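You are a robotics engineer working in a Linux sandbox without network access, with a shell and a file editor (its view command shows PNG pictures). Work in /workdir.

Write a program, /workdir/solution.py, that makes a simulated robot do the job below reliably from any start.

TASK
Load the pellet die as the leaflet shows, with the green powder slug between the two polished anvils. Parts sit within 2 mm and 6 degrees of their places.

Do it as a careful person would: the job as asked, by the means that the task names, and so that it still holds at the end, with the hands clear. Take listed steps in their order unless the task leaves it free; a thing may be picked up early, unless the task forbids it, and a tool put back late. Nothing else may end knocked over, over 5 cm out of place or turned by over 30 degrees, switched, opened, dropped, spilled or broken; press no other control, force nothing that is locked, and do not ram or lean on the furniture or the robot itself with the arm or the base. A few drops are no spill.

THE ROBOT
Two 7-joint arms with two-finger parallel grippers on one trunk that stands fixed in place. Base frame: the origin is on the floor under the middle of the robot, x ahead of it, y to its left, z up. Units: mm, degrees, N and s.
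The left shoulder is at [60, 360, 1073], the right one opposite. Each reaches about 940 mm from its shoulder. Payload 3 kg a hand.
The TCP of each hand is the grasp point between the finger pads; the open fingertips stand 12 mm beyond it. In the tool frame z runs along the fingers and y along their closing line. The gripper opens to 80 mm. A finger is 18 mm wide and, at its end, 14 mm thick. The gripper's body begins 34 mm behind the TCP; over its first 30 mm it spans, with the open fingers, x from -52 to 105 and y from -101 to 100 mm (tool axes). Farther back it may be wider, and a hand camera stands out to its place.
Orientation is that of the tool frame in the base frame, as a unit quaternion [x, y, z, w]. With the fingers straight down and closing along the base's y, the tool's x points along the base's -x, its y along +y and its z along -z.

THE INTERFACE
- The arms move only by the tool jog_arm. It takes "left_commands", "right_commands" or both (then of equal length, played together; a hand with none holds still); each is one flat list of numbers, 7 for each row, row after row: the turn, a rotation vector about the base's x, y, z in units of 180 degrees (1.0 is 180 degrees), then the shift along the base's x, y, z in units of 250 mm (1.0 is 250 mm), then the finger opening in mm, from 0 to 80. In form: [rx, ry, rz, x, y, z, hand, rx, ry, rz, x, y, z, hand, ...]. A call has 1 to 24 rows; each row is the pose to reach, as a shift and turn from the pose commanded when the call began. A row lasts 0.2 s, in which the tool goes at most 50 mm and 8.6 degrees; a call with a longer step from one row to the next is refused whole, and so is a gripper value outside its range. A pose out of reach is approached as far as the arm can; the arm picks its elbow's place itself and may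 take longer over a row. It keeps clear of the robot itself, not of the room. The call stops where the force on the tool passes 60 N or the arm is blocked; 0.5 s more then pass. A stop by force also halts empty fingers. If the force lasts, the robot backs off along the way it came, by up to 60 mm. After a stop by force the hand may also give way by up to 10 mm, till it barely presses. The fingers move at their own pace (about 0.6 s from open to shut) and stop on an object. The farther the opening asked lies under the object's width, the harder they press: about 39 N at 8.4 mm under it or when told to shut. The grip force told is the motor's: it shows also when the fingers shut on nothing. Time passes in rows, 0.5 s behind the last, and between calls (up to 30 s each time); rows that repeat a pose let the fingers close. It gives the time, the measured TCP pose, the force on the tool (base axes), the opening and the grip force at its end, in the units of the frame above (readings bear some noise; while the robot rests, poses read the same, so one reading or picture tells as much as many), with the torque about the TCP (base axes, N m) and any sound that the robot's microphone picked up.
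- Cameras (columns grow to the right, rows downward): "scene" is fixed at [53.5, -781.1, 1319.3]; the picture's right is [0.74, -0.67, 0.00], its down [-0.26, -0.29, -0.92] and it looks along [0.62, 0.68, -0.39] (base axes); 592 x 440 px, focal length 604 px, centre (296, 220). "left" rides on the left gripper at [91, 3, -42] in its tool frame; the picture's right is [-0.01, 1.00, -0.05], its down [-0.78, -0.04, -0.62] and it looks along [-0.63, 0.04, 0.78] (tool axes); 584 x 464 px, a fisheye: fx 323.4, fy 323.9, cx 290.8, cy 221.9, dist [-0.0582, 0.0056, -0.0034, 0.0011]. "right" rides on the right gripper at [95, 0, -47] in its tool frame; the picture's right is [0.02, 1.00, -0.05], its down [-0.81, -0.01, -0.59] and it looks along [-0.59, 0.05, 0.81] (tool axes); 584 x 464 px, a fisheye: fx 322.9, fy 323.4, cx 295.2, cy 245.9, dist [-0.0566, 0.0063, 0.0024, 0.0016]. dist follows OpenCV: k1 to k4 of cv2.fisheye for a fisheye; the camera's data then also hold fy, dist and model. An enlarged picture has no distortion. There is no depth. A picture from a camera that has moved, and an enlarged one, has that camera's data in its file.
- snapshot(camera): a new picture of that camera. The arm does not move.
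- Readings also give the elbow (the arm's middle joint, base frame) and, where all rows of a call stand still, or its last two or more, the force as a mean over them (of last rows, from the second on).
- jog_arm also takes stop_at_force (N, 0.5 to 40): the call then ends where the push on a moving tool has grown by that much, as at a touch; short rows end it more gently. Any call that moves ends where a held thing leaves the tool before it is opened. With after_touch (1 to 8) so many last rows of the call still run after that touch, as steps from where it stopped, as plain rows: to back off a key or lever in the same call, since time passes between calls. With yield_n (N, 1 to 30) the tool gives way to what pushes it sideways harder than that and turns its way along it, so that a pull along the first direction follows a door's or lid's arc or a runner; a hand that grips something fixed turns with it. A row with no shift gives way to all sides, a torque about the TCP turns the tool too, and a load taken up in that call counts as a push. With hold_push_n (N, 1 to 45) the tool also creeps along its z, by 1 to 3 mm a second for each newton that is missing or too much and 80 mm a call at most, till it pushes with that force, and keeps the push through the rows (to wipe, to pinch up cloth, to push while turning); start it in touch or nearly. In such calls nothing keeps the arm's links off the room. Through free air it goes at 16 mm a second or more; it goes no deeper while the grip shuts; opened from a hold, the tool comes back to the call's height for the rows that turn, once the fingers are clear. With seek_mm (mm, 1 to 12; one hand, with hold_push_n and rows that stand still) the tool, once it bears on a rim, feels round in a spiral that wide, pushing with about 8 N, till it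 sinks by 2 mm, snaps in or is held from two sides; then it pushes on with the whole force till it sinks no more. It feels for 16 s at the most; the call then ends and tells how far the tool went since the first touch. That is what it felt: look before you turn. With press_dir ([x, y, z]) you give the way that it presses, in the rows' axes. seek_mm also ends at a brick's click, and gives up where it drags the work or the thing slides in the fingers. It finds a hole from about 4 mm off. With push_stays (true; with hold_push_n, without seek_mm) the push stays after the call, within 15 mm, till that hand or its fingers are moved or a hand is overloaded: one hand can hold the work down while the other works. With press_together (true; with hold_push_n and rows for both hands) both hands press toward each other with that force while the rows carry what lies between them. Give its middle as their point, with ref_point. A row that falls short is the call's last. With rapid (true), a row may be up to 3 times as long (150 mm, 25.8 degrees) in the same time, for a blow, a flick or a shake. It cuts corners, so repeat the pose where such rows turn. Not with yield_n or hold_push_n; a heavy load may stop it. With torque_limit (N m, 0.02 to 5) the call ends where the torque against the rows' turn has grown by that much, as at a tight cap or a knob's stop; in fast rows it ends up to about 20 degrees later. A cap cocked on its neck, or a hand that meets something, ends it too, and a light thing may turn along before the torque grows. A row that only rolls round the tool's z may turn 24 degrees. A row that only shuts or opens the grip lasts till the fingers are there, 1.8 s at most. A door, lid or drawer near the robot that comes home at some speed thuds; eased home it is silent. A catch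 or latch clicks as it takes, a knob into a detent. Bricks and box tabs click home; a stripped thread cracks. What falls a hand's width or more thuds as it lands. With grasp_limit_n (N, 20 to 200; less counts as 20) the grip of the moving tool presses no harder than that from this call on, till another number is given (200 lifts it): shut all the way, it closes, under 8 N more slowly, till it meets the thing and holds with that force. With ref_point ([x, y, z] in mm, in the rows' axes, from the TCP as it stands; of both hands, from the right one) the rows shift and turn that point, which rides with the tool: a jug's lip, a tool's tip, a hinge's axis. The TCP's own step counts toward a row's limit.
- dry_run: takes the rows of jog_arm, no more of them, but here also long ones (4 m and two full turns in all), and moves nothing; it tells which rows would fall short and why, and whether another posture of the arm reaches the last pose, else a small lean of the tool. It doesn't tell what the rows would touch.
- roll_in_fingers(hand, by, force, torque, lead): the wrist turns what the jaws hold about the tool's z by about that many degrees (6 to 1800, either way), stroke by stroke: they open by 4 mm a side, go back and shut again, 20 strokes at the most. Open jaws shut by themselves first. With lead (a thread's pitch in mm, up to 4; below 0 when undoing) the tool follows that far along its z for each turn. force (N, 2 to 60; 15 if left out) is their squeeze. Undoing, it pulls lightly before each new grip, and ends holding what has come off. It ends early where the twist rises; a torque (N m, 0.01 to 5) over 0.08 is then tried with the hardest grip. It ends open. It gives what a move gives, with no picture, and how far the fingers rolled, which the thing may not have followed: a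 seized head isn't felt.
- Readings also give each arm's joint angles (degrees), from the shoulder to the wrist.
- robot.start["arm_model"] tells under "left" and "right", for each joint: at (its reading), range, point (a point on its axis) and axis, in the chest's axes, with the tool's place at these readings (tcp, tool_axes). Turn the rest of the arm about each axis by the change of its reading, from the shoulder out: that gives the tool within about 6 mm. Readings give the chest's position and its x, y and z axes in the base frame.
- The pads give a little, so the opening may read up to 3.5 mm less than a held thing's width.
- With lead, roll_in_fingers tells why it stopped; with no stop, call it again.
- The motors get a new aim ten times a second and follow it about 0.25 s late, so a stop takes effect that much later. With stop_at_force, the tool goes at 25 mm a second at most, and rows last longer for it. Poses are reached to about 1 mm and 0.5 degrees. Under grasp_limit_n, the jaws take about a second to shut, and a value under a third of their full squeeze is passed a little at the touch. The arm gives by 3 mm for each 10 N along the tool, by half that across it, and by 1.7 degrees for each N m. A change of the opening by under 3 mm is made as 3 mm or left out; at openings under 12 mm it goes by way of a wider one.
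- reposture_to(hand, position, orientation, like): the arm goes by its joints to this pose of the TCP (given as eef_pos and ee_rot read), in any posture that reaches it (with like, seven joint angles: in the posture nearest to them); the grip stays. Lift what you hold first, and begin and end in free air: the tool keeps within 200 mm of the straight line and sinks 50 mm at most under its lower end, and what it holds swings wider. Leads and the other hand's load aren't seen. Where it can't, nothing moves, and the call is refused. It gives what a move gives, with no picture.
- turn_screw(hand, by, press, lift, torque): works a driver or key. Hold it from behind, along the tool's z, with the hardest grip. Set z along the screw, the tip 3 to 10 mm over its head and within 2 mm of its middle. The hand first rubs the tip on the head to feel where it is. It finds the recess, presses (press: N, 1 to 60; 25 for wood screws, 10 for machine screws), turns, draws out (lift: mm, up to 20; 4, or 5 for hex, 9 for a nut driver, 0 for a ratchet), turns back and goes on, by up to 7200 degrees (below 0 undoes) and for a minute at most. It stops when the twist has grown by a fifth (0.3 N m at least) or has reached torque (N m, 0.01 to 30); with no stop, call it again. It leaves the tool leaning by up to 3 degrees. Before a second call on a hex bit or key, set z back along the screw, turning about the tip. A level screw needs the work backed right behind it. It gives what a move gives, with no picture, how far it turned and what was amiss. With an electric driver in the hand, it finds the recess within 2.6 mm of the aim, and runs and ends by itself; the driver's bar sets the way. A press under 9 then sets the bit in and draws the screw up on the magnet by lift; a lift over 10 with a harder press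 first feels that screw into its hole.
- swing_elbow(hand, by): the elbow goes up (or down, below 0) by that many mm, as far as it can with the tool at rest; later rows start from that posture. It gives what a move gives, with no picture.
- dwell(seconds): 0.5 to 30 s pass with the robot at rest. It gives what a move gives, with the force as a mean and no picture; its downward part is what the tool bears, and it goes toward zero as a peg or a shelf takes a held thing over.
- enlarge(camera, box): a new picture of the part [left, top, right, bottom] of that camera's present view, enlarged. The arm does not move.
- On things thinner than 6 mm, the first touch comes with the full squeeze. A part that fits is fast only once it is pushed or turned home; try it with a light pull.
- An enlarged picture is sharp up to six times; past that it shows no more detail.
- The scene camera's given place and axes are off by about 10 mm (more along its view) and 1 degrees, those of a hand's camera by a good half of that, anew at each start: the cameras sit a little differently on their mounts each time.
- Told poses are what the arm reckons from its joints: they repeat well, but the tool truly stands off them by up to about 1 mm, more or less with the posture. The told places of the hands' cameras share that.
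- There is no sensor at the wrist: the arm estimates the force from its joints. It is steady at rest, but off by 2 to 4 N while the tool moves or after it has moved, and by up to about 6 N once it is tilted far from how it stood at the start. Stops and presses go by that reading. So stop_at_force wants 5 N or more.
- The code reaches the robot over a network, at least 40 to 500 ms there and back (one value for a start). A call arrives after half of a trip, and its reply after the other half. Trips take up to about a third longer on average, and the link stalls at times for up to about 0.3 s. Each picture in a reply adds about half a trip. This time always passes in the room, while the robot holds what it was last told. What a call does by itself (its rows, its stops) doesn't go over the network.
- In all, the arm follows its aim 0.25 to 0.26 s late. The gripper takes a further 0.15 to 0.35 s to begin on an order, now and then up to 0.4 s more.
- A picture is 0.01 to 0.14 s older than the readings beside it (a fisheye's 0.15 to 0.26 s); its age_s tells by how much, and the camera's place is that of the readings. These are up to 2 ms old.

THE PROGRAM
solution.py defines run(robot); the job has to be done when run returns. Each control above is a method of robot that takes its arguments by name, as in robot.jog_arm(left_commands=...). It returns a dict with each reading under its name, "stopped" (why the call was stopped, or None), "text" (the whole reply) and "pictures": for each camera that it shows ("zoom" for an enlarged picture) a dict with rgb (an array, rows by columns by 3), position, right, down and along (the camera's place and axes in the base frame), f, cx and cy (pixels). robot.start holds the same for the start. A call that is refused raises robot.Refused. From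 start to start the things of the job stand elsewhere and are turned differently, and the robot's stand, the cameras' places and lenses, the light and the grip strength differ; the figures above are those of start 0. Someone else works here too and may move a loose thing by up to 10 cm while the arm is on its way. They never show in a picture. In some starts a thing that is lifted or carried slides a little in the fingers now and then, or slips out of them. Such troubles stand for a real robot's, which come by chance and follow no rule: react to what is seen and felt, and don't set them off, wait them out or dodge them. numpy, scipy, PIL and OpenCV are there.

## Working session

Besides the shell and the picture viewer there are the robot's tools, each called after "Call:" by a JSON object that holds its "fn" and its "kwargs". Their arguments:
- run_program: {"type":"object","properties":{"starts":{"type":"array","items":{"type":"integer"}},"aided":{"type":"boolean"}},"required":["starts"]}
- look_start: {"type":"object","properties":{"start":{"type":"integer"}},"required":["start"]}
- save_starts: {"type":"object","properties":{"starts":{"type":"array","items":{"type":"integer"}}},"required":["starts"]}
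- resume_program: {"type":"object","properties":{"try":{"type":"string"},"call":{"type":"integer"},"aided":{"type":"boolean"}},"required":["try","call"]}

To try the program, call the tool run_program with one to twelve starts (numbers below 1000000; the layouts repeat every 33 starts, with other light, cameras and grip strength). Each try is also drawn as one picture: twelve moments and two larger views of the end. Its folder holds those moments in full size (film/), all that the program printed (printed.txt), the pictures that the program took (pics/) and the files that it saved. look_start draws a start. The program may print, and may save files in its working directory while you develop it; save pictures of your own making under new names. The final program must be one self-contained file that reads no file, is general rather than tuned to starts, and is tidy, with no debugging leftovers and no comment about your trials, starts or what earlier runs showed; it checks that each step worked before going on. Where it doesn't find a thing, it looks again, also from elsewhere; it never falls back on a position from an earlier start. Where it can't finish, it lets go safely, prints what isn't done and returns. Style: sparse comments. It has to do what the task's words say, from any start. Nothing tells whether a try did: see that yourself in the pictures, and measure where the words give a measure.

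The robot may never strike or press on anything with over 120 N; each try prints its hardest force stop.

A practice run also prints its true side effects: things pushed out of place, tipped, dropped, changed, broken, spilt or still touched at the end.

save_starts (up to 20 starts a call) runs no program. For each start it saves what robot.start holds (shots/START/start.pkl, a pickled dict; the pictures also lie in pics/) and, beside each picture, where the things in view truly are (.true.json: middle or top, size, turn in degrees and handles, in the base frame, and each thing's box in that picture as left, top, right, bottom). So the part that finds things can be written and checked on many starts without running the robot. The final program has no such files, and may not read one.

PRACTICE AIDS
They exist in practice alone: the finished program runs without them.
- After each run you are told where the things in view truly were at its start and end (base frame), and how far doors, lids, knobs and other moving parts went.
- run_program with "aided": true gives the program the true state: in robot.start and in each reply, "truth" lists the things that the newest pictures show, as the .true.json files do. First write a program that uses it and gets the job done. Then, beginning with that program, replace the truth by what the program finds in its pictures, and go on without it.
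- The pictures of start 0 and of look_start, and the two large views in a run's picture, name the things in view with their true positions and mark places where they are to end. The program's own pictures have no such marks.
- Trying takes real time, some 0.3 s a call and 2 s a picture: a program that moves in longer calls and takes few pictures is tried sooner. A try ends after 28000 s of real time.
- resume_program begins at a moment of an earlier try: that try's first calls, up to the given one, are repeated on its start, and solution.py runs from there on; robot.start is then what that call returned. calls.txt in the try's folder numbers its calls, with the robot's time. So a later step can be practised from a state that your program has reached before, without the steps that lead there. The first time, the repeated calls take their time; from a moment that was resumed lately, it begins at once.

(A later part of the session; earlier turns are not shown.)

```bash
cd /workdir && ls -la . dev runs && cat dev/base.py dev/arm.py
```

```text
.:
total 44
drwxr-xr-x  7 agent agent  4096 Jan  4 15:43 .
drwxr-xr-x 22 root  root   4096 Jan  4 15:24 ..
drwxr-xr-x  2 agent agent  4096 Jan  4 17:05 dev
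drwxr-xr-x  2 agent agent  4096 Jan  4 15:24 pics
drwxr-xr-x 27 agent agent  4096 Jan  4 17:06 runs
drwxr-xr-x 38 agent agent  4096 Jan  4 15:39 shots
-rw-r--r--  1 agent agent 13216 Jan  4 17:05 solution.py
drwxr-xr-x  3 agent agent  4096 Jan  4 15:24 start0

dev:
total 7468
drwxr-xr-x 2 agent agent    4096 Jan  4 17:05 .
drwxr-xr-x 7 agent agent    4096 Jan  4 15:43 ..
-rw-r--r-- 1 agent agent    1100 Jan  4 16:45 arm.py
-rw-r--r-- 1 agent agent    3618 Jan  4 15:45 base.py
-rw-r--r-- 1 agent agent     499 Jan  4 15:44 cam.py
-rw-r--r-- 1 agent agent    2176 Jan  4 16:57 exp10.py
-rw-r--r-- 1 agent agent    2276 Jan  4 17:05 exp11.py
-rw-r--r-- 1 agent agent    2114 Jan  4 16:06 exp2.py
-rw-r--r-- 1 agent agent    3349 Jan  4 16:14 exp3.py
-rw-r--r-- 1 agent agent    2278 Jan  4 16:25 exp4.py
-rw-r--r-- 1 agent agent    2233 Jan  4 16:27 exp5.py
-rw-r--r-- 1 agent agent    1703 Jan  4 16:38 exp6.py
-rw-r--r-- 1 agent agent    1528 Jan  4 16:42 exp7.py
-rw-r--r-- 1 agent agent    1748 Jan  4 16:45 exp8.py
-rw-r--r-- 1 agent agent    3463 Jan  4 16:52 exp9.py
-rw-r--r-- 1 agent agent 1714471 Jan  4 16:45 m1.png
-rw-r--r-- 1 agent agent 3178465 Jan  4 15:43 m2.png
-rw-r--r-- 1 agent agent 2649635 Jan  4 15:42 m3.png
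-rw-r--r-- 1 agent agent     671 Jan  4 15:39 mont.py
-rw-r--r-- 1 agent agent    1341 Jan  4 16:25 shapes.py
-rw-r--r-- 1 agent agent     457 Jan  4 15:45 show.py
-rw-r--r-- 1 agent agent    1083 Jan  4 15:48 t1.py
-rw-r--r-- 1 agent agent    1970 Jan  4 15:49 t2.py
-rw-r--r-- 1 agent agent    2627 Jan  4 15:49 t3.py
-rw-r--r-- 1 agent agent    1320 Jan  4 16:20 t4.py
-rw-r--r-- 1 agent agent     234 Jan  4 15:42 truth.py
-rw-r--r-- 1 agent agent    4881 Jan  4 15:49 vis.py

runs:
total 108
drwxr-xr-x 27 agent agent 4096 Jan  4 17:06 .
drwxr-xr-x  7 agent agent 4096 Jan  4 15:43 ..
drwxr-xr-x  4 agent agent 4096 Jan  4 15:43 003_start0
drwxr-xr-x  4 agent agent 4096 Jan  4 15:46 004_start0
drwxr-xr-x  4 agent agent 4096 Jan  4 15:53 005_start0
drwxr-xr-x  4 agent agent 4096 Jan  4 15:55 006_start0
drwxr-xr-x  4 agent agent 4096 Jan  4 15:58 007_start0
drwxr-xr-x  4 agent agent 4096 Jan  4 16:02 008_start0
drwxr-xr-x  4 agent agent 4096 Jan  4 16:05 009_start0
drwxr-xr-x  4 agent agent 4096 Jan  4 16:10 010_start0
drwxr-xr-x  4 agent agent 4096 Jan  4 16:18 011_start0
drwxr-xr-x  4 agent agent 4096 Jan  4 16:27 012_start0
drwxr-xr-x  4 agent agent 4096 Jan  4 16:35 013_start0
drwxr-xr-x  4 agent agent 4096 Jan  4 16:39 014_start1
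drwxr-xr-x  4 agent agent 4096 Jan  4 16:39 014_start2
drwxr-xr-x  4 agent agent 4096 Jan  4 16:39 014_start21
drwxr-xr-x  4 agent agent 4096 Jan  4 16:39 014_start3
drwxr-xr-x  4 agent agent 4096 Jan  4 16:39 014_start4
drwxr-xr-x  4 agent agent 4096 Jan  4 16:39 014_start9
drwxr-xr-x  4 agent agent 4096 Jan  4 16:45 015_start3
drwxr-xr-x  4 agent agent 4096 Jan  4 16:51 016_start3
drwxr-xr-x  4 agent agent 4096 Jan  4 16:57 017_start9
drwxr-xr-x  4 agent agent 4096 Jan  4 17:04 018_start9
drwxr-xr-x  4 agent agent 4096 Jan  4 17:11 019_start0
drwxr-xr-x  4 agent agent 4096 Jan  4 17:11 019_start25
drwxr-xr-x  4 agent agent 4096 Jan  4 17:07 019_start4
drwxr-xr-x  4 agent agent 4096 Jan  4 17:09 019_start7
import numpy as np, pickle, time, os
from scipy.spatial.transform import Rotation as Rot
UP=np.array([0,0,1.])
def orient(yaw,tilt=0):
    # yaw: azimuth of the tool's x (camera side); tilt>0 raises the camera
    return (Rot.from_euler('z',yaw,degrees=True)*Rot.from_euler('x',180,degrees=True)*Rot.from_euler('y',tilt,degrees=True)).as_matrix()
def proj(pic,P):
    d=np.asarray(P,float)-pic['position']
    x,y,z=d@np.array(pic['right']),d@np.array(pic['down']),d@np.array(pic['along'])
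    if pic.get('model')=='fisheye':
        r=np.hypot(x,y)+1e-12; th=np.arctan2(r,z); k=pic['dist']
        td=th*(1+k[0]*th**2+k[1]*th**4+k[2]*th**6+k[3]*th**8)
        return np.stack([pic['cx']+pic['f']*td*x/r,pic['cy']+pic['fy']*td*y/r],-1)
    return np.stack([pic['cx']+pic['f']*x/z,pic['cy']+pic.get('fy',pic['f'])*y/z],-1)
class B:
    def __init__(s,robot):
        s.r=robot; s.last=dict(robot.start); s.grip={h:s.last[h+'_grip_width'] for h in('left','right')}; s.log=[]; s.lens={}; s.mount={}
        for h in ('left','right'):
            p=robot.start['pictures'].get(h) or robot.snapshot(camera=h)['pictures'][h]
            s.lens[h]=p; R=s.R(h)
            s.mount[h]=(R.T@(p['position']-s.p(h)),R.T@np.stack([p['right'],p['down'],p['along']],1))
        s.lens['scene']=robot.start['pictures'].get('scene') or robot.snapshot(camera='scene')['pictures']['scene']
    def p(s,h): return np.array(s.last[h+'_eef_pos'])
    def R(s,h): return Rot.from_quat(s.last[h+'_ee_rot']).as_matrix()
    def upd(s,r):
        s.last.update(r); return r
    def move(s,h,p=None,R=None,g=None,step=45,hold=0,**kw):
        d=np.zeros(3) if p is None else np.array(p,float)-s.p(h)
        w=np.zeros(3) if R is None else Rot.from_matrix(R@s.R(h).T).as_rotvec(degrees=True)
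        if g is not None: s.grip[h]=g
        n=int(max(1,np.ceil(np.linalg.norm(d)/step),np.ceil(np.linalg.norm(w)/8)))
        done=0
        while done<n:
            m=min(24-hold,n-done); rows=[]
            for i in list(range(1,m+1))+[m]*hold: rows+=list(w*i/n/180)+list(d*i/n/250)+[s.grip[h]]
            r=s.upd(s.r.jog_arm(**{h+'_commands':[float(x) for x in rows]},**kw)); done+=m
            if r['stopped']: print('STOP',r['stopped']); break
        extra=[l for l in r['text'].split('\n') if not l.startswith(('left_','right_','chest','time_s','left joints','right joints'))]
        if extra: print('   >>',extra)
        return r
    def st(s,h,tag=''):
        l=s.last; print(tag,'t',l['time_s'],l[h+'_eef_pos'],'F',l[h+'_ft_force'],'w',l[h+'_grip_width'],'ff',l[h+'_finger_force'],'q',l[h+'_joint angles'])
    def rec(s,tag,h,pic):
        pic=dict(pic); pic['tag']=tag; pic['hand']=h
        pic['state']={k:v for k,v in s.last.items() if k not in('pictures','text','arm_model')}
        s.log.append(pic); return pic
    def snap(s,h,tag=''):
        r=s.upd(s.r.snapshot(camera=h)); return s.rec(tag,h,r['pictures'][h])
    def cam(s,h):
        if h=='scene': return s.lens[h]
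        c=dict(s.lens[h]); R=s.R(h); c['position']=s.p(h)+R@s.mount[h][0]
        c['right'],c['down'],c['along']=(R@s.mount[h][1]).T; return c
    def zoom(s,h,P,rad,tag=''):
        c=s.cam(h); q=proj(c,P); k=c['f']*rad/np.linalg.norm(np.array(P)-c['position'])
        H,W=c['rgb'].shape[:2]; k=min(k,H/2-1)
        q=np.clip(q,k,[W-k,H-k])
        r=s.upd(s.r.enlarge(camera=h,box=[int(q[0]-k),int(q[1]-k),int(q[0]+k),int(q[1]+k)])); return s.rec(tag,h,r['pictures']['zoom'])
    def truth(s,name,src=None):
        return [t for t in (src or s.last).get('truth',[]) if t['name']==name]
    def save(s,n='log.pkl'): pickle.dump(s.log,open(n,'wb'))
class Arm:
    def __init__(s,b,h): s.b=b; s.h=h; s.p=b.p(h).copy(); s.R=b.R(h); s.g=80
    def rows(s,poses,g=None,**kw):
        if g is not None: s.g=g
        for i in range(0,len(poses),24):
            part=poses[i:i+24]; out=[]
            for p,R in part: out+=list(Rot.from_matrix(R@s.R.T).as_rotvec()/np.pi)+list((np.array(p)-s.p)/250)+[s.g]
            r=s.b.upd(s.b.r.jog_arm(**{s.h+'_commands':[float(x) for x in out]},**kw)); s.p,s.R=np.array(part[-1][0],float),part[-1][1]
            if r['stopped']: s.p=s.b.p(s.h); s.R=s.b.R(s.h); s.why=r['stopped']; break
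        return r
    def go(s,p=None,R=None,step=45,hold=0,n=1,**kw):
        p=s.p if p is None else np.array(p,float); R=s.R if R is None else R; w=Rot.from_matrix(R@s.R.T).as_rotvec()
        n=int(max(n,np.ceil(np.linalg.norm(p-s.p)/step),np.ceil(np.degrees(np.linalg.norm(w))/8)))
        return s.rows([(s.p+(p-s.p)*min(i,n)/n,Rot.from_rotvec(w*min(i,n)/n).as_matrix()@s.R) for i in range(1,n+1+hold)],**kw)
    def wf(s): return (s.b.last[s.h+'_grip_width'],s.b.last[s.h+'_finger_force'],s.b.last[s.h+'_ft_force'][2])
```

```bash
cd /workdir && cat dev/vis.py dev/shapes.py dev/truth.py dev/cam.py dev/mont.py dev/show.py
```

```text
import numpy as np, cv2
from scipy.spatial.transform import Rotation as Rot
from scipy.optimize import least_squares
from scipy.ndimage import map_coordinates
UP=np.array([0,0,1.])
class View:
    def __init__(s,pic):
        s.pic=pic; s.rgb=pic['rgb']; s.p0=np.array(pic['position'],float)
        s.R0=Rot.from_matrix(np.stack([pic['right'],pic['down'],pic['along']],1)).as_matrix()
        s.f0=pic['f']; s.c=np.array([pic['cx'],pic['cy']])-0.5; s.set(np.zeros(6)); s._g={}
    def set(s,e):
        s.p=s.p0+s.R0@e[:3]; s.R=s.R0@Rot.from_rotvec(e[3:6],degrees=True).as_matrix(); s.f=s.f0*(1+(e[6] if len(e)>6 else 0)); return s
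    def proj(s,P):
        d=(np.asarray(P)-s.p)@s.R; return s.c+s.f*d[...,:2]/d[...,2:]
    def grad(s,sig):
        if sig not in s._g:
            im=cv2.GaussianBlur(s.rgb.astype(np.float32),(0,0),sig)
            s._g[sig]=[cv2.Sobel(im,cv2.CV_32F,a,1-a,ksize=3)/8*sig for a in(1,0)]
        return s._g[sig]
    def strength(s,q,n,sig):
        gx,gy=s.grad(sig); q=q.astype(np.float32)
        a=cv2.remap(gx,q[...,0],q[...,1],cv2.INTER_LINEAR); b=cv2.remap(gy,q[...,0],q[...,1],cv2.INTER_LINEAR)
        return np.linalg.norm(a*n[...,:1]+b*n[...,1:],axis=-1),np.linalg.norm(a*n[...,1:]-b*n[...,:1],axis=-1)
    def normals(s,P,T):
        q=s.proj(P); t=s.proj(P+0.1*T)-q; t/=np.linalg.norm(t,axis=-1,keepdims=True); return q,np.stack([-t[...,1],t[...,0]],-1)
    def snap(s,q,n,reach,sig=1.2,thr=1.5):
        o=np.arange(-np.ceil(reach)-1,np.ceil(reach)+1.1,1.0)
        g,gt=s.strength(q[:,None]+o[None,:,None]*n[:,None],n[:,None],sig)
        pk=(g[:,1:-1]>=g[:,:-2])&(g[:,1:-1]>g[:,2:])&(g[:,1:-1]>thr)&(g[:,1:-1]>2*gt[:,1:-1])
        sc=np.where(pk,np.sqrt(g[:,1:-1])*np.exp(-(o[1:-1]/reach)**2),0); j=sc.argmax(1)+1; i=np.arange(len(q))
        a,b,c=g[i,j-1],g[i,j],g[i,j+1]; off=o[j]+0.5*(a-c)/np.minimum(a-2*b+c,-1e-6)
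        return q+np.clip(off,-99,99)[:,None]*n,sc.max(1)>0,b
def solid(polys):
    m=np.zeros((1600,500),np.uint8)
    for p in polys: cv2.fillPoly(m,[np.round((np.array(p)+[0,5])*10*16).astype(np.int32)],1,shift=4)
    return cv2.erode(m,np.ones((3,3),np.uint8))
def visible(m,P,eye):
    d=eye-P; d/=np.linalg.norm(d,axis=1,keepdims=True); t=np.r_[np.arange(.3,3,.3),np.arange(3,90,1.)]
    X=P[:,None]+t[None,:,None]*d[:,None]
    r=np.clip(np.round(np.hypot(X[...,0],X[...,1])*10).astype(int),0,499); z=np.clip(np.round((X[...,2]+5)*10).astype(int),0,1599)
    return ~m[z,r].any(1)
def outline(polys,eye,step=1.0):
    m=solid(polys); P=[];T=[];I=[]; V=[v for p in polys for v in p]; k=0
    az=np.arctan2(eye[1],eye[0]); D=np.hypot(*eye[:2])
    for p in polys:
        for i,(r,z) in enumerate(p):
            if r>0:
                a=np.linspace(0,2*np.pi,int(2*np.pi*r/step),endpoint=False)
                P.append(np.c_[r*np.cos(a),r*np.sin(a),0*a+z]); T.append(np.c_[-np.sin(a),np.cos(a),0*a]); I.append(np.full(len(a),k))
                r2,z2=p[(i+1)%len(p)]
                if abs(r2-r)<.3 and z2-z>3 and D>r:
                    zz=np.arange(z+1,z2-.9,step)
                    for sg in(-1,1):
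                        b=az+sg*np.arccos(r/D); P.append(np.c_[0*zz+r*np.cos(b),0*zz+r*np.sin(b),zz]); T.append(np.tile(UP,(len(zz),1))); I.append(np.full(len(zz),k))
            k+=1
    P,T,I=map(np.concatenate,(P,T,I)); v=visible(m,P,eye); return P[v],T[v],I[v]
def score(v,P,T,offs,sig):
    q,n=v.normals(P,T); out=[]
    for i in range(0,len(offs),2000):
        g,gt=v.strength(v.proj(P[None]+offs[i:i+2000,None]),n[None],sig); e=np.maximum(g-1.5*gt,0); out.append((e/(e+4)).mean(1))
    return np.concatenate(out)
def grid(rx,st,rz=0):
    a=np.arange(-rx,rx+1e-6,st); z=np.arange(-rz,rz+1e-6,st); return np.stack(np.meshgrid(a,a,z),-1).reshape(-1,3)
def draw(v,P,col=(0,0,255),im=None,sc=1):
    if im is None: im=cv2.resize(v.rgb[...,::-1],None,fx=sc,fy=sc,interpolation=cv2.INTER_CUBIC)
    for q in (v.proj(P)+.5)*sc-.5:
        if abs(q).max()<5000: cv2.circle(im,tuple(np.round(q*16).astype(int)),12,col,-1,cv2.LINE_AA,4)
    return im
def cyl(r,h,c): return [(0,0),(r-c,0),(r,c),(r,h-c),(r-c,h),(0,h)]
def refine(v,shape,k,c,reaches=(3,2,1.5),fixz=False):
    c=np.array(c,float)
    for reach in reaches:
        P,T,I=outline(shape,(v.p-c)/k,1); P=P*k; q,n=v.normals(P+c,T); m,ok,st=v.snap(q,n,reach,1.0,2.0)
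        ok&=(q.min(1)>3)&(q.max(1)<580); z0=c[2]
        c=least_squares(lambda x:np.r_[((v.proj(P[ok]+x)-m[ok])*n[ok]).sum(1),np.full(300,(x[2]-z0)*30*fixz)],c,loss='cauchy',f_scale=.5).x
    return c,ok.mean()
def locate(v,shape,k,c,rng=4,fixz=True):
    c=np.array(c,float); P,T,I=outline(shape,(v.p-c)/k,2); px=np.linalg.norm(c-v.p)/v.f
    o=grid(rng,px*3); s=score(v,P*k+c,T,o,2.5); c=c+o[s.argmax()]
    P,T,I=outline(shape,(v.p-c)/k,2)
    o=grid(px*12,px,0 if fixz else px*12); s=score(v,P*k+c,T,o,1.2); c=c+o[s.argmax()]
    return refine(v,shape,k,c,fixz=fixz)
def ring(a,b): return [(a+1.4,0),(b-1.5,0),(b,1.45),(b,3.55),(b-1.5,5),(a+1.4,5),(a,3.6),(a,1.4)]
SH={'foot':[[(0,0),(39,0),(40,1),(40,19),(39,20),(17,20),(17,25.4),(16.5,26),(17,26.5),(17,30.5),(16.5,31),(11.15,31),(10.2,30.1),(10.2,26.9),(11.1,26),(0,26)]],
'barrel':[[(17.5,0),(24.6,0),(25,.4),(25,6),(24.6,6.4),(25,6.8),(25,47.5),(24.5,48),(11.4,48),(10.25,46.8),(10.25,6),(17.5,6)]],
'anvil':[cyl(9.95,16,.85)],'slug':[cyl(9.6,12,.8)],'plunger':[cyl(9.95,50,1.2)],'large':[ring(17.25,24)],'small':[ring(10.25,17)]}
NM={'foot':'die foot','barrel':'die barrel','anvil':'polished anvil','slug':'green powder slug','plunger':'long plunger','large':'large seal ring','small':'small seal ring'}
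def fit5(v,shape,k,c,mask=None):
    x=np.r_[c,0,0]; h=max(z for r,z in shape[0])/2*k*UP
    tf=lambda x,P:Rot.from_rotvec([x[3],x[4],0],degrees=True).apply(P-h)+h+x[:3]
    for reach in (12,8,5,3,2,2):
        R=Rot.from_rotvec([x[3],x[4],0],degrees=True)
        P,T,I=outline(shape,(R.inv().apply(v.p-x[:3]-h)+h)/k,.7); P=P*k; q,n=v.normals(tf(x,P),R.apply(T)); m,ok,st=v.snap(q,n,reach,1.0,2.0)
        vis=(q.min(1)>3)&(q.max(1)<580)
        if mask: vis&=mask(tf(x,P))
        ok&=vis
        x=least_squares(lambda x:((v.proj(tf(x,P[ok]))-m[ok])*n[ok]).sum(1),x,loss='cauchy',f_scale=reach/4).x
    return x,ok.sum()/vis.sum(),tf(x,P[vis])
import json,glob,pickle
def truth(s):
    T={}
    for f in glob.glob(f'/workdir/shots/{s}/pics/*.true.json'):
        for t in json.load(open(f))['things']:
            T[(t['name'],tuple(t['centre']))]=t
    return list(T.values())
import numpy as np, cv2
def proj(pic,P):
    d=np.asarray(P,float)-pic['position']
    x,y,z=d@np.array(pic['right']),d@np.array(pic['down']),d@np.array(pic['along'])
    if pic.get('model')=='fisheye':
        r=np.hypot(x,y)+1e-12; th=np.arctan2(r,z); k=pic['dist']
        td=th*(1+k[0]*th**2+k[1]*th**4+k[2]*th**6+k[3]*th**8)
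        return np.stack([pic['cx']+pic['f']*td*x/r,pic['cy']+pic['fy']*td*y/r],-1)
    return np.stack([pic['cx']+pic['f']*x/z,pic['cy']+pic.get('fy',pic['f'])*y/z],-1)
import sys, cv2, numpy as np
def mont(ims, cols, scale=1.0):
    ims=[cv2.resize(i,None,fx=scale,fy=scale,interpolation=cv2.INTER_AREA if scale<1 else cv2.INTER_CUBIC) for i in ims]
    h=max(i.shape[0] for i in ims); w=max(i.shape[1] for i in ims)
    rows=(len(ims)+cols-1)//cols
    out=np.zeros((rows*h,cols*w,3),np.uint8)
    for k,i in enumerate(ims):
        if i.ndim==2: i=cv2.cvtColor(i,cv2.COLOR_GRAY2BGR)
        out[k//cols*h:k//cols*h+i.shape[0],k%cols*w:k%cols*w+i.shape[1]]=i
    return out
if __name__=='__main__':
    out=sys.argv[1]; cols=int(sys.argv[2]); sc=float(sys.argv[3])
    cv2.imwrite(out,mont([cv2.imread(f) for f in sys.argv[4:]],cols,sc))
import sys,pickle,cv2; sys.path.insert(0,'/workdir/dev')
from mont import mont
L=pickle.load(open(sys.argv[1],'rb')); cols=int(sys.argv[2]); sc=float(sys.argv[3]); sel=sys.argv[4:]
ims=[]
for i,p in enumerate(L):
    if not sel or str(i) in sel or p['tag'] in sel:
        im=p['rgb'][...,::-1].copy(); cv2.putText(im,f"{i} {p['tag']}",(4,26),0,0.9,(0,255,255),2); ims.append(im)
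cv2.imwrite('/workdir/dev/m1.png',mont(ims,cols,sc)); print(len(L),len(ims))
```

```bash
cd /workdir && cat dev/exp9.py dev/exp11.py dev/t3.py
```

```text
np.set_printoptions(precision=1,suppress=True,linewidth=170)
def run(robot):
    b=B(robot)
    try: go(b,robot)
    finally: b.save()
def go(b,robot):
    h='left'; a=Arm(b,h); o=Arm(b,'right'); o.go([300,-550,1200]); f=open('out.txt','w')
    def say(*x): print(*x,file=f,flush=True)
    T=lambda n,i=0:b.truth(NM[n],robot.start)[i]
    k=np.mean([T('plunger')['size'][2]/50,T('barrel')['size'][2]/48,T('barrel')['size'][0]/50,T('large')['size'][0]/48,T('small')['size'][0]/34])
    def tr(n,near=None):
        t=b.truth(NM[n]); t.sort(key=lambda t:np.linalg.norm(np.array(t['centre'])-b.p(h))); return np.array(t[0]['centre']),t[0]['tilt'],t[0]['yaw']
    def axis(t): y=np.radians(t['yaw']-90); return np.array(t['centre'])+[8.6*k*np.cos(y),8.6*k*np.sin(y),-15.5*k]
    F=axis(T('foot')); H=F[2]+150
    def pickring(n,tip,y0):
        c=np.array(T(n)['centre'])-UP*2.5*k; r=max(r for r,z in SH[n][0])*k; yaw=y0+(T(n)['yaw']+15-y0+15)%30-15; g=round(2*r*.966)+1
        a.go(np.r_[c[:2],H],orient(yaw),g=round(2*r+6))
        for i in range(14):
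            R=orient(yaw+[0,0,0,3,-3,5,-5,2,-2,7,-7,4,-4,0][i]); a.go(c+UP*(12+tip),R,g=round(2*r+6),hold=1); a.go(g=g,hold=3); w=a.wf()[:2]
            if w[1]>30: a.go(g=round(2*r+6),hold=3); continue
            if w[1]<4:
                a.go(a.p+UP*8,step=1); a.go(c+UP*(12+tip+14),step=3); b.zoom(h,c+UP*12,r*2,n); t=tr(n); say(n,i,g,w,a.wf()[:2],t,t[0]-b.p(h))
                if t[0][2]-c[2]>10: return g
            else: say(n,i,g,w)
            g+=-1 if w[1]<.4 else (1 if w[1]>5 else 0); a.go(g=round(2*r+6),hold=3)
    def over(n,z):
        nonlocal F
        a.go(np.r_[a.p[:2],H],step=20); a.go(np.r_[F[:2],H],orient(150),step=20); a.go(F+UP*(z+20),step=20); b.zoom(h,a.p-UP*15,50,n)
        F=axis(b.truth(NM['foot'])[0]); t=tr(n); off=t[0]-b.p(h); say(n,'over',t,off,a.wf(),'F',F); return off
    def down(n,off,z0,z1,lim=8):
        out=[]; a.go(F+UP*z0-off,step=5,hold=2); f0=b.last['left_mean force'][2]
        for z in np.arange(z0,z1,-1.):
            a.go(F+UP*z-off,hold=2); out.append((z,b.p(h)[2]+off[2]-F[2],b.last['left_mean force'][2]-f0,*a.wf()[:2]))
            if out[-1][2]>lim: break
        say(np.array(out).T); b.zoom(h,a.p-UP*15,50,n); say(n,'down',tr(n),tr(n)[0]-F)
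    def release(n,g):
        a.go(g=g,hold=5); a.go(a.p+UP*30,step=5); b.zoom(h,a.p-UP*45,60,n); say(n,'released',tr(n),(tr(n)[0]-F)/k); a.go(np.r_[a.p[:2],H+20])
    def pick(n,i,r,tipz,yaw):
        c=np.array(T(n,i)['centre']); a.go(np.r_[c[:2],H+20],orient(yaw),g=round(2*r*k+10)); a.go(c+UP*(tipz*k+12),step=20,hold=1); a.go(g=round(2*r*k-7),hold=4); say(n,'grip',a.wf())
    g=pickring('large',-1,180)
    for i in range(3): b.upd(robot.dwell(seconds=10)); b.snap(h); say('dwell',tr('large'),a.wf())
    off=over('large',45); down('large',off,36*k,22*k); release('large',60)
    pick('anvil',0,10,0,90); off=over('anvil',50); down('anvil',off,41*k,31*k); release('anvil',30)
    pick('barrel',0,25,8,180); off=over('barrel',90); down('barrel',off,64*k,44*k,16); release('barrel',64)
    pick('slug',0,9.6,1,180); off=over('slug',95); down('slug',off,81*k,73*k); release('slug',30)
    pick('anvil',1,10,2,90); off=over('anvil',95); down('anvil',off,83*k,72*k); release('anvil',30)
    pick('plunger',0,10,8,180); off=over('plunger',120); down('plunger',off,100*k,91*k); release('plunger',30)
    g=pickring('small',-1,180); off=over('small',135); down('small',off,125*k,112*k); release('small',50)
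np.set_printoptions(precision=1,suppress=True,linewidth=170)
def run(robot):
    b=B(robot)
    try: go(b,robot)
    finally: b.save()
def go(b,robot):
    h='left'; a=Arm(b,h); o=Arm(b,'right'); o.go([300,-550,1200]); f=open('out.txt','w')
    def say(*x): print(*x,file=f,flush=True)
    a.go([700,200,1150]); b.snap(h); S=dict(b.last)
    T=lambda n,i=0:b.truth(NM[n],S)[i]
    k=np.mean([T('barrel')['size'][2]/48,T('barrel')['size'][0]/50,T('large')['size'][0]/48,T('small')['size'][0]/34])
    C={n:np.array(T(n)['centre']) for n in('large','small')}; m=C['large']*.45+C['small']*.55
    a.go(np.r_[m[:2],1000],orient(90),g=0); a.go(m+UP*10); a.go(m-UP*4,step=.7,stop_at_force=6); zb=b.p(h)[2]-12; a.go(m+UP*60)
    n='large'; r=24*k; c=C[n].copy(); c[2]=zb+8*b.truth('die parts board',S)[0]['size'][2]/22
    def tr():
        b.zoom(h,c+UP*3,45); t=b.truth(NM[n])[0]; return np.array(t['centre']),t['tilt'],t['yaw'],b.truth('die parts board')[0]['tilt']
    def d():
        t=tr(); return '[z%.1f t%d y%d b%d %.1f/%.1f]'%(t[0][2]-c[2]-2.5*k,*t[1:],*a.wf()[:2])
    def light():
        g=round(2*r*.966+.4); lifts=0
        for i in range(10):
            t=tr(); c[:2]=t[0][:2]; dy=[0,4,-4,8,-8][i%5]; R=orient(180+(t[2]+30)%30-15+dy)
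            a.go(c+UP*22,R,g=round(2*r+8)); a.go(c+UP*12.8,R,hold=1); a.go(g=g,hold=3); w=a.wf()[:2]; g0=g
            g+=-1 if w[1]<.3 else (1 if 30>w[1]>3 else 0)
            if .25<w[1]<3:
                a.go(a.p+UP*7,step=1); s=d(); say('  light',dy,g0,w,s); lifts+=1
                if float(s[2:].split()[0])>4.5: return True
            else: say('  light',dy,g0,w)
            a.go(g=round(2*r+8),hold=3); a.go(c+UP*24)
            if lifts>=2: break
    for y0,under in ((180,2),(90,3),(180,4),(90,5)):
        a.go(c+UP*24,orient(180),g=round(2*r+8))
        if light(): break
        t=tr(); c[:2]=t[0][:2]; R=orient(y0+(t[2]+15)%30-15); a.go(c+UP*24,R); a.go(c+UP*12.8,R,hold=1); a.go(g=round(2*r-under),hold=3); p0=a.p.copy(); m=c+R[:,1]*(r-1); msg=['pry',y0,under,d()]
        for ang in (2,4,6,8):
            Q=Rot.from_rotvec(R[:,0]*ang,degrees=True).as_matrix(); q=a.go(m+Q@(p0-m),Q@R,n=3,hold=1); msg+=['S' if q['stopped'] else '',d()]
        a.go(g=round(2*r+8),hold=3); a.go(c+UP*24,R); say(*msg,'open',d())
import sys,pickle; sys.path.insert(0,'dev')
from vis import *; from mont import mont
np.set_printoptions(precision=2,suppress=True,linewidth=150)
L=pickle.load(open('runs/004_start0/log.pkl','rb'))
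k=.95
foot=[[(0,0),(39,0),(40,1),(40,19),(39,20),(16.4,20),(17,20.6),(17,25.4),(16.4,26),(17,26.6),(17,31.4),(16.4,32),(11.3,32),(10.4,31),(10.4,27),(11.3,26),(0,26)]]
e=np.array([-4.1,2.5,-15,0,.38,-.38,0]); ims=[]; V=[]
c=np.array([730.7,-92,849.])
for i in (2,3,4,5,7,9,10,11):
    v=View(L[i]).set(e); cc,sc=locate(v,foot,k,c,2,False); print(cc,sc); V.append((v,cc))
prof=np.array(foot[0],float); free=np.arange(2,16)
for freef in (0,1):
  for it in range(4):
    obs=[]
    for v,cc in V:
        cc=cc if it==0 and not freef else c
        v.set(e); P,Tn,I=outline([prof],(v.p-cc)/k,1); q,n=v.normals(P*k+cc,Tn); m,ok,st=v.snap(q,n,1.5,.8,2.5)
        ok&=(q.min(1)>3)&(q.max(1)<580)&(Tn[:,2]==0)
        obs.append((v,np.arctan2(P[ok,1],P[ok,0]),I[ok],m[ok],n[ok]))
    def res(x,split=False):
        pr=prof.copy(); pr[free]=x[10:].reshape(-1,2); out=[]
        for v,a,I,m,n in obs:
            v.set(x[:7]); P=np.c_[pr[I,0]*np.cos(a),pr[I,0]*np.sin(a),pr[I,1]]*k+x[7:10]; out.append(((v.proj(P)-m)*n).sum(1))
        if split: return out
        return np.concatenate(out+[(pr-np.array(foot[0])).ravel()*.3,[(pr[4,1]-20)*300, x[6]*(0 if freef else 1e6)]])
    r=least_squares(res,np.r_[e,c,prof[free].ravel()],loss='soft_l1',f_scale=.5,x_scale='jac'); x=r.x; e=x[:7]; c=x[7:10]; prof[free]=x[10:].reshape(-1,2)
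  print('e',e,e[6],'c',c,[float(np.median(abs(z)).round(2)) for z in res(x,True)]); print(prof.T)
  if not freef: e0=e.copy()
SH={'foot':foot,'barrel':[[(11.4,0),(24.5,0),(25,.5),(25,5.5),(24.5,6),(25,6.5),(25,47.5),(24.5,48),(11.4,48),(10.4,47)]],'anvil':[cyl(10,16,1)],'slug':[cyl(9.6,12,.8)],'plunger':[cyl(10,50,1)]}
T={0:('foot',[671,-64,849]),1:('foot',[671,-64,849]),13:('anvil',[629,105,858.6]),14:('barrel',[762,256,858.6]),15:('slug',[667,59,858.6]),16:('anvil',[728,99,858.6]),17:('plunger',[716,31,858.6])}
for i,(n,c) in T.items():
    v=View(L[i]).set(e0); c,sc=locate(v,SH[n],k,c,2,False); print(n,c,sc)
    prof=np.array(SH[n][0],float)
    P,Tn,I=outline([prof],(v.p-c)/k,.5); q,nn=v.normals(P*k+c,Tn); m,ok,st=v.snap(q,nn,2.5,.8,2.5); ok&=Tn[:,2]==0
    a=np.arctan2(P[:,1],P[:,0]); out=[]
    for j in np.unique(I[ok]):
        w=ok&(I==j)
        if w.sum()>15: out.append((tuple(prof[j].tolist()),least_squares(lambda x:((v.proj(np.c_[x[0]*np.cos(a[w]),x[0]*np.sin(a[w]),0*a[w]+x[1]]*k+c)-m[w])*nn[w]).sum(1),prof[j],loss='cauchy',f_scale=.5).x.round(2).tolist()))
    print('   ',out)
```

```bash
cd /workdir && python3 dev/mont.py dev/m1.png 3 1.0 shots/{0,1,2,3,4,5}/pics/000_left.png; ls shots/0/pics; cat shots/0/pics/000_left.true.json | head -60; ls runs/017_start9 runs/017_start9/pics | head -40
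```

```text
000_left.json
000_left.png
000_left.true.json
000_right.json
000_right.png
000_right.true.json
000_scene.json
000_scene.png
000_scene.true.json
{"time_s": 0.0, "things": [{"name": "die foot", "centre": [674.0, -72.0, 864.0], "size": [76.0, 93.0, 30.0], "yaw": -161.0, "tilt": 0, "foot_top_z": [849.0, 879.0], "box": [51, 119, 103, 179]}, {"name": "large seal ring", "centre": [661.0, 263.0, 869.0], "size": [46.0, 46.0, 5.0], "yaw": -4.0, "tilt": 0, "foot_top_z": [867.0, 871.0], "box": [284, 106, 323, 142]}, {"name": "polished anvil", "centre": [629.0, 105.0, 866.0], "size": [19.0, 19.0, 15.0], "yaw": -113.0, "tilt": 0, "foot_top_z": [859.0, 874.0], "box": [162, 97, 181, 117]}, {"name": "die barrel", "centre": [762.0, 256.0, 881.0], "size": [48.0, 48.0, 46.0], "yaw": 99.0, "tilt": 0, "foot_top_z": [859.0, 904.0], "box": [278, 176, 317, 225]}, {"name": "green powder slug", "centre": [667.0, 59.0, 864.0], "size": [18.0, 18.0, 11.0], "yaw": -169.0, "tilt": 0, "foot_top_z": [859.0, 870.0], "box": [135, 130, 151, 148]}, {"name": "polished anvil", "centre": [728.0, 99.0, 866.0], "size": [19.0, 19.0, 15.0], "yaw": -60.0, "tilt": 0, "foot_top_z": [859.0, 874.0], "box": [171, 168, 187, 186]}, {"name": "long plunger", "centre": [716.0, 31.0, 882.0], "size": [19.0, 19.0, 48.0], "yaw": -51.0, "tilt": 0, "foot_top_z": [859.0, 906.0], "box": [117, 165, 141, 194]}, {"name": "small seal ring", "centre": [658.0, 180.0, 869.0], "size": [32.0, 32.0, 5.0], "yaw": -7.0, "tilt": 0, "foot_top_z": [866.0, 871.0], "box": [219, 111, 247, 138]}, {"name": "die leaflet", "centre": [686.0, -392.0, 982.0], "size": [420.0, 193.0, 265.0], "yaw": -90.0, "tilt": 0, "foot_top_z": [849.0, 1114.0], "box": [-44, 101, 63, 349]}, {"name": "die parts board", "centre": [700.0, 147.0, 860.0], "size": [314.0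, 162.0, 21.0], "yaw": -92.0, "tilt": 0, "foot_top_z": [849.0, 870.0], "box": [88, 87, 342, 207]}, {"name": "balance power switch", "centre": [907.0, 251.0, 895.0], "handles": [[905.0, 251.0, 898.0]], "moves": "turns", "axis": [0.01, -1.0, 0.0], "pivot": [907.0, 251.0, 895.0], "now": -7.0, "shut_open": [-7.0, 7.0], "box": [289, 273, 298, 289]}, {"name": "balance tare button", "centre": [909.0, 122.0, 896.0], "handles": [[908.0, 122.0, 898.0]], "moves": "slides", "axis": [0.54, 0.0, -0.84], "now": -0.0, "shut_open": [0.0, 3.0], "box": [207, 279, 218, 290]}, {"name": "chalk suspension tube", "centre": [875.0, -228.0, 902.0], "size": [20.0, 20.0, 100.0], "yaw": -90.0, "tilt": 0, "foot_top_z": [852.0, 952.0], "box": [27, 260, 50, 293]}, {"name": "chalk suspension tube", "centre": [876.0, -305.0, 902.0], "size": [20.0, 20.0, 100.0], "yaw": -90.0, "tilt": 0, "foot_top_z": [852.0, 952.0], "box": [6, 258, 28, 291]}, {"name": "hot plate stirrer speed dial", "centre": [896.0, -123.0, 902.0], "handles": [[893.0, -123.0, 906.0]], "moves": "turns", "axis": [0.64, 0.0, -0.77], "pivot": [902.0, -123.0, 894.0], "now": 101.3, "shut_open": [0.0, 240.0], "box": [78, 270, 94, 286]}]}runs/017_start9:
calls.txt
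film
film.png
log.pkl
out.txt
pics
printed.txt
solution.py

runs/017_start9/pics:
000_left.json
000_left.png
000_right.json
000_right.png
000_scene.json
000_scene.png
008_zoom.json
008_zoom.png
016_zoom.json
016_zoom.png
023_zoom.json
023_zoom.png
030_zoom.json
030_zoom.png
033_left.json
033_left.png
036_left.json
036_left.png
039_left.json
039_left.png
044_zoom.json
044_zoom.png
064_zoom.json
064_zoom.png
068_zoom.json
068_zoom.png
078_zoom.json
078_zoom.png
093_zoom.json
```

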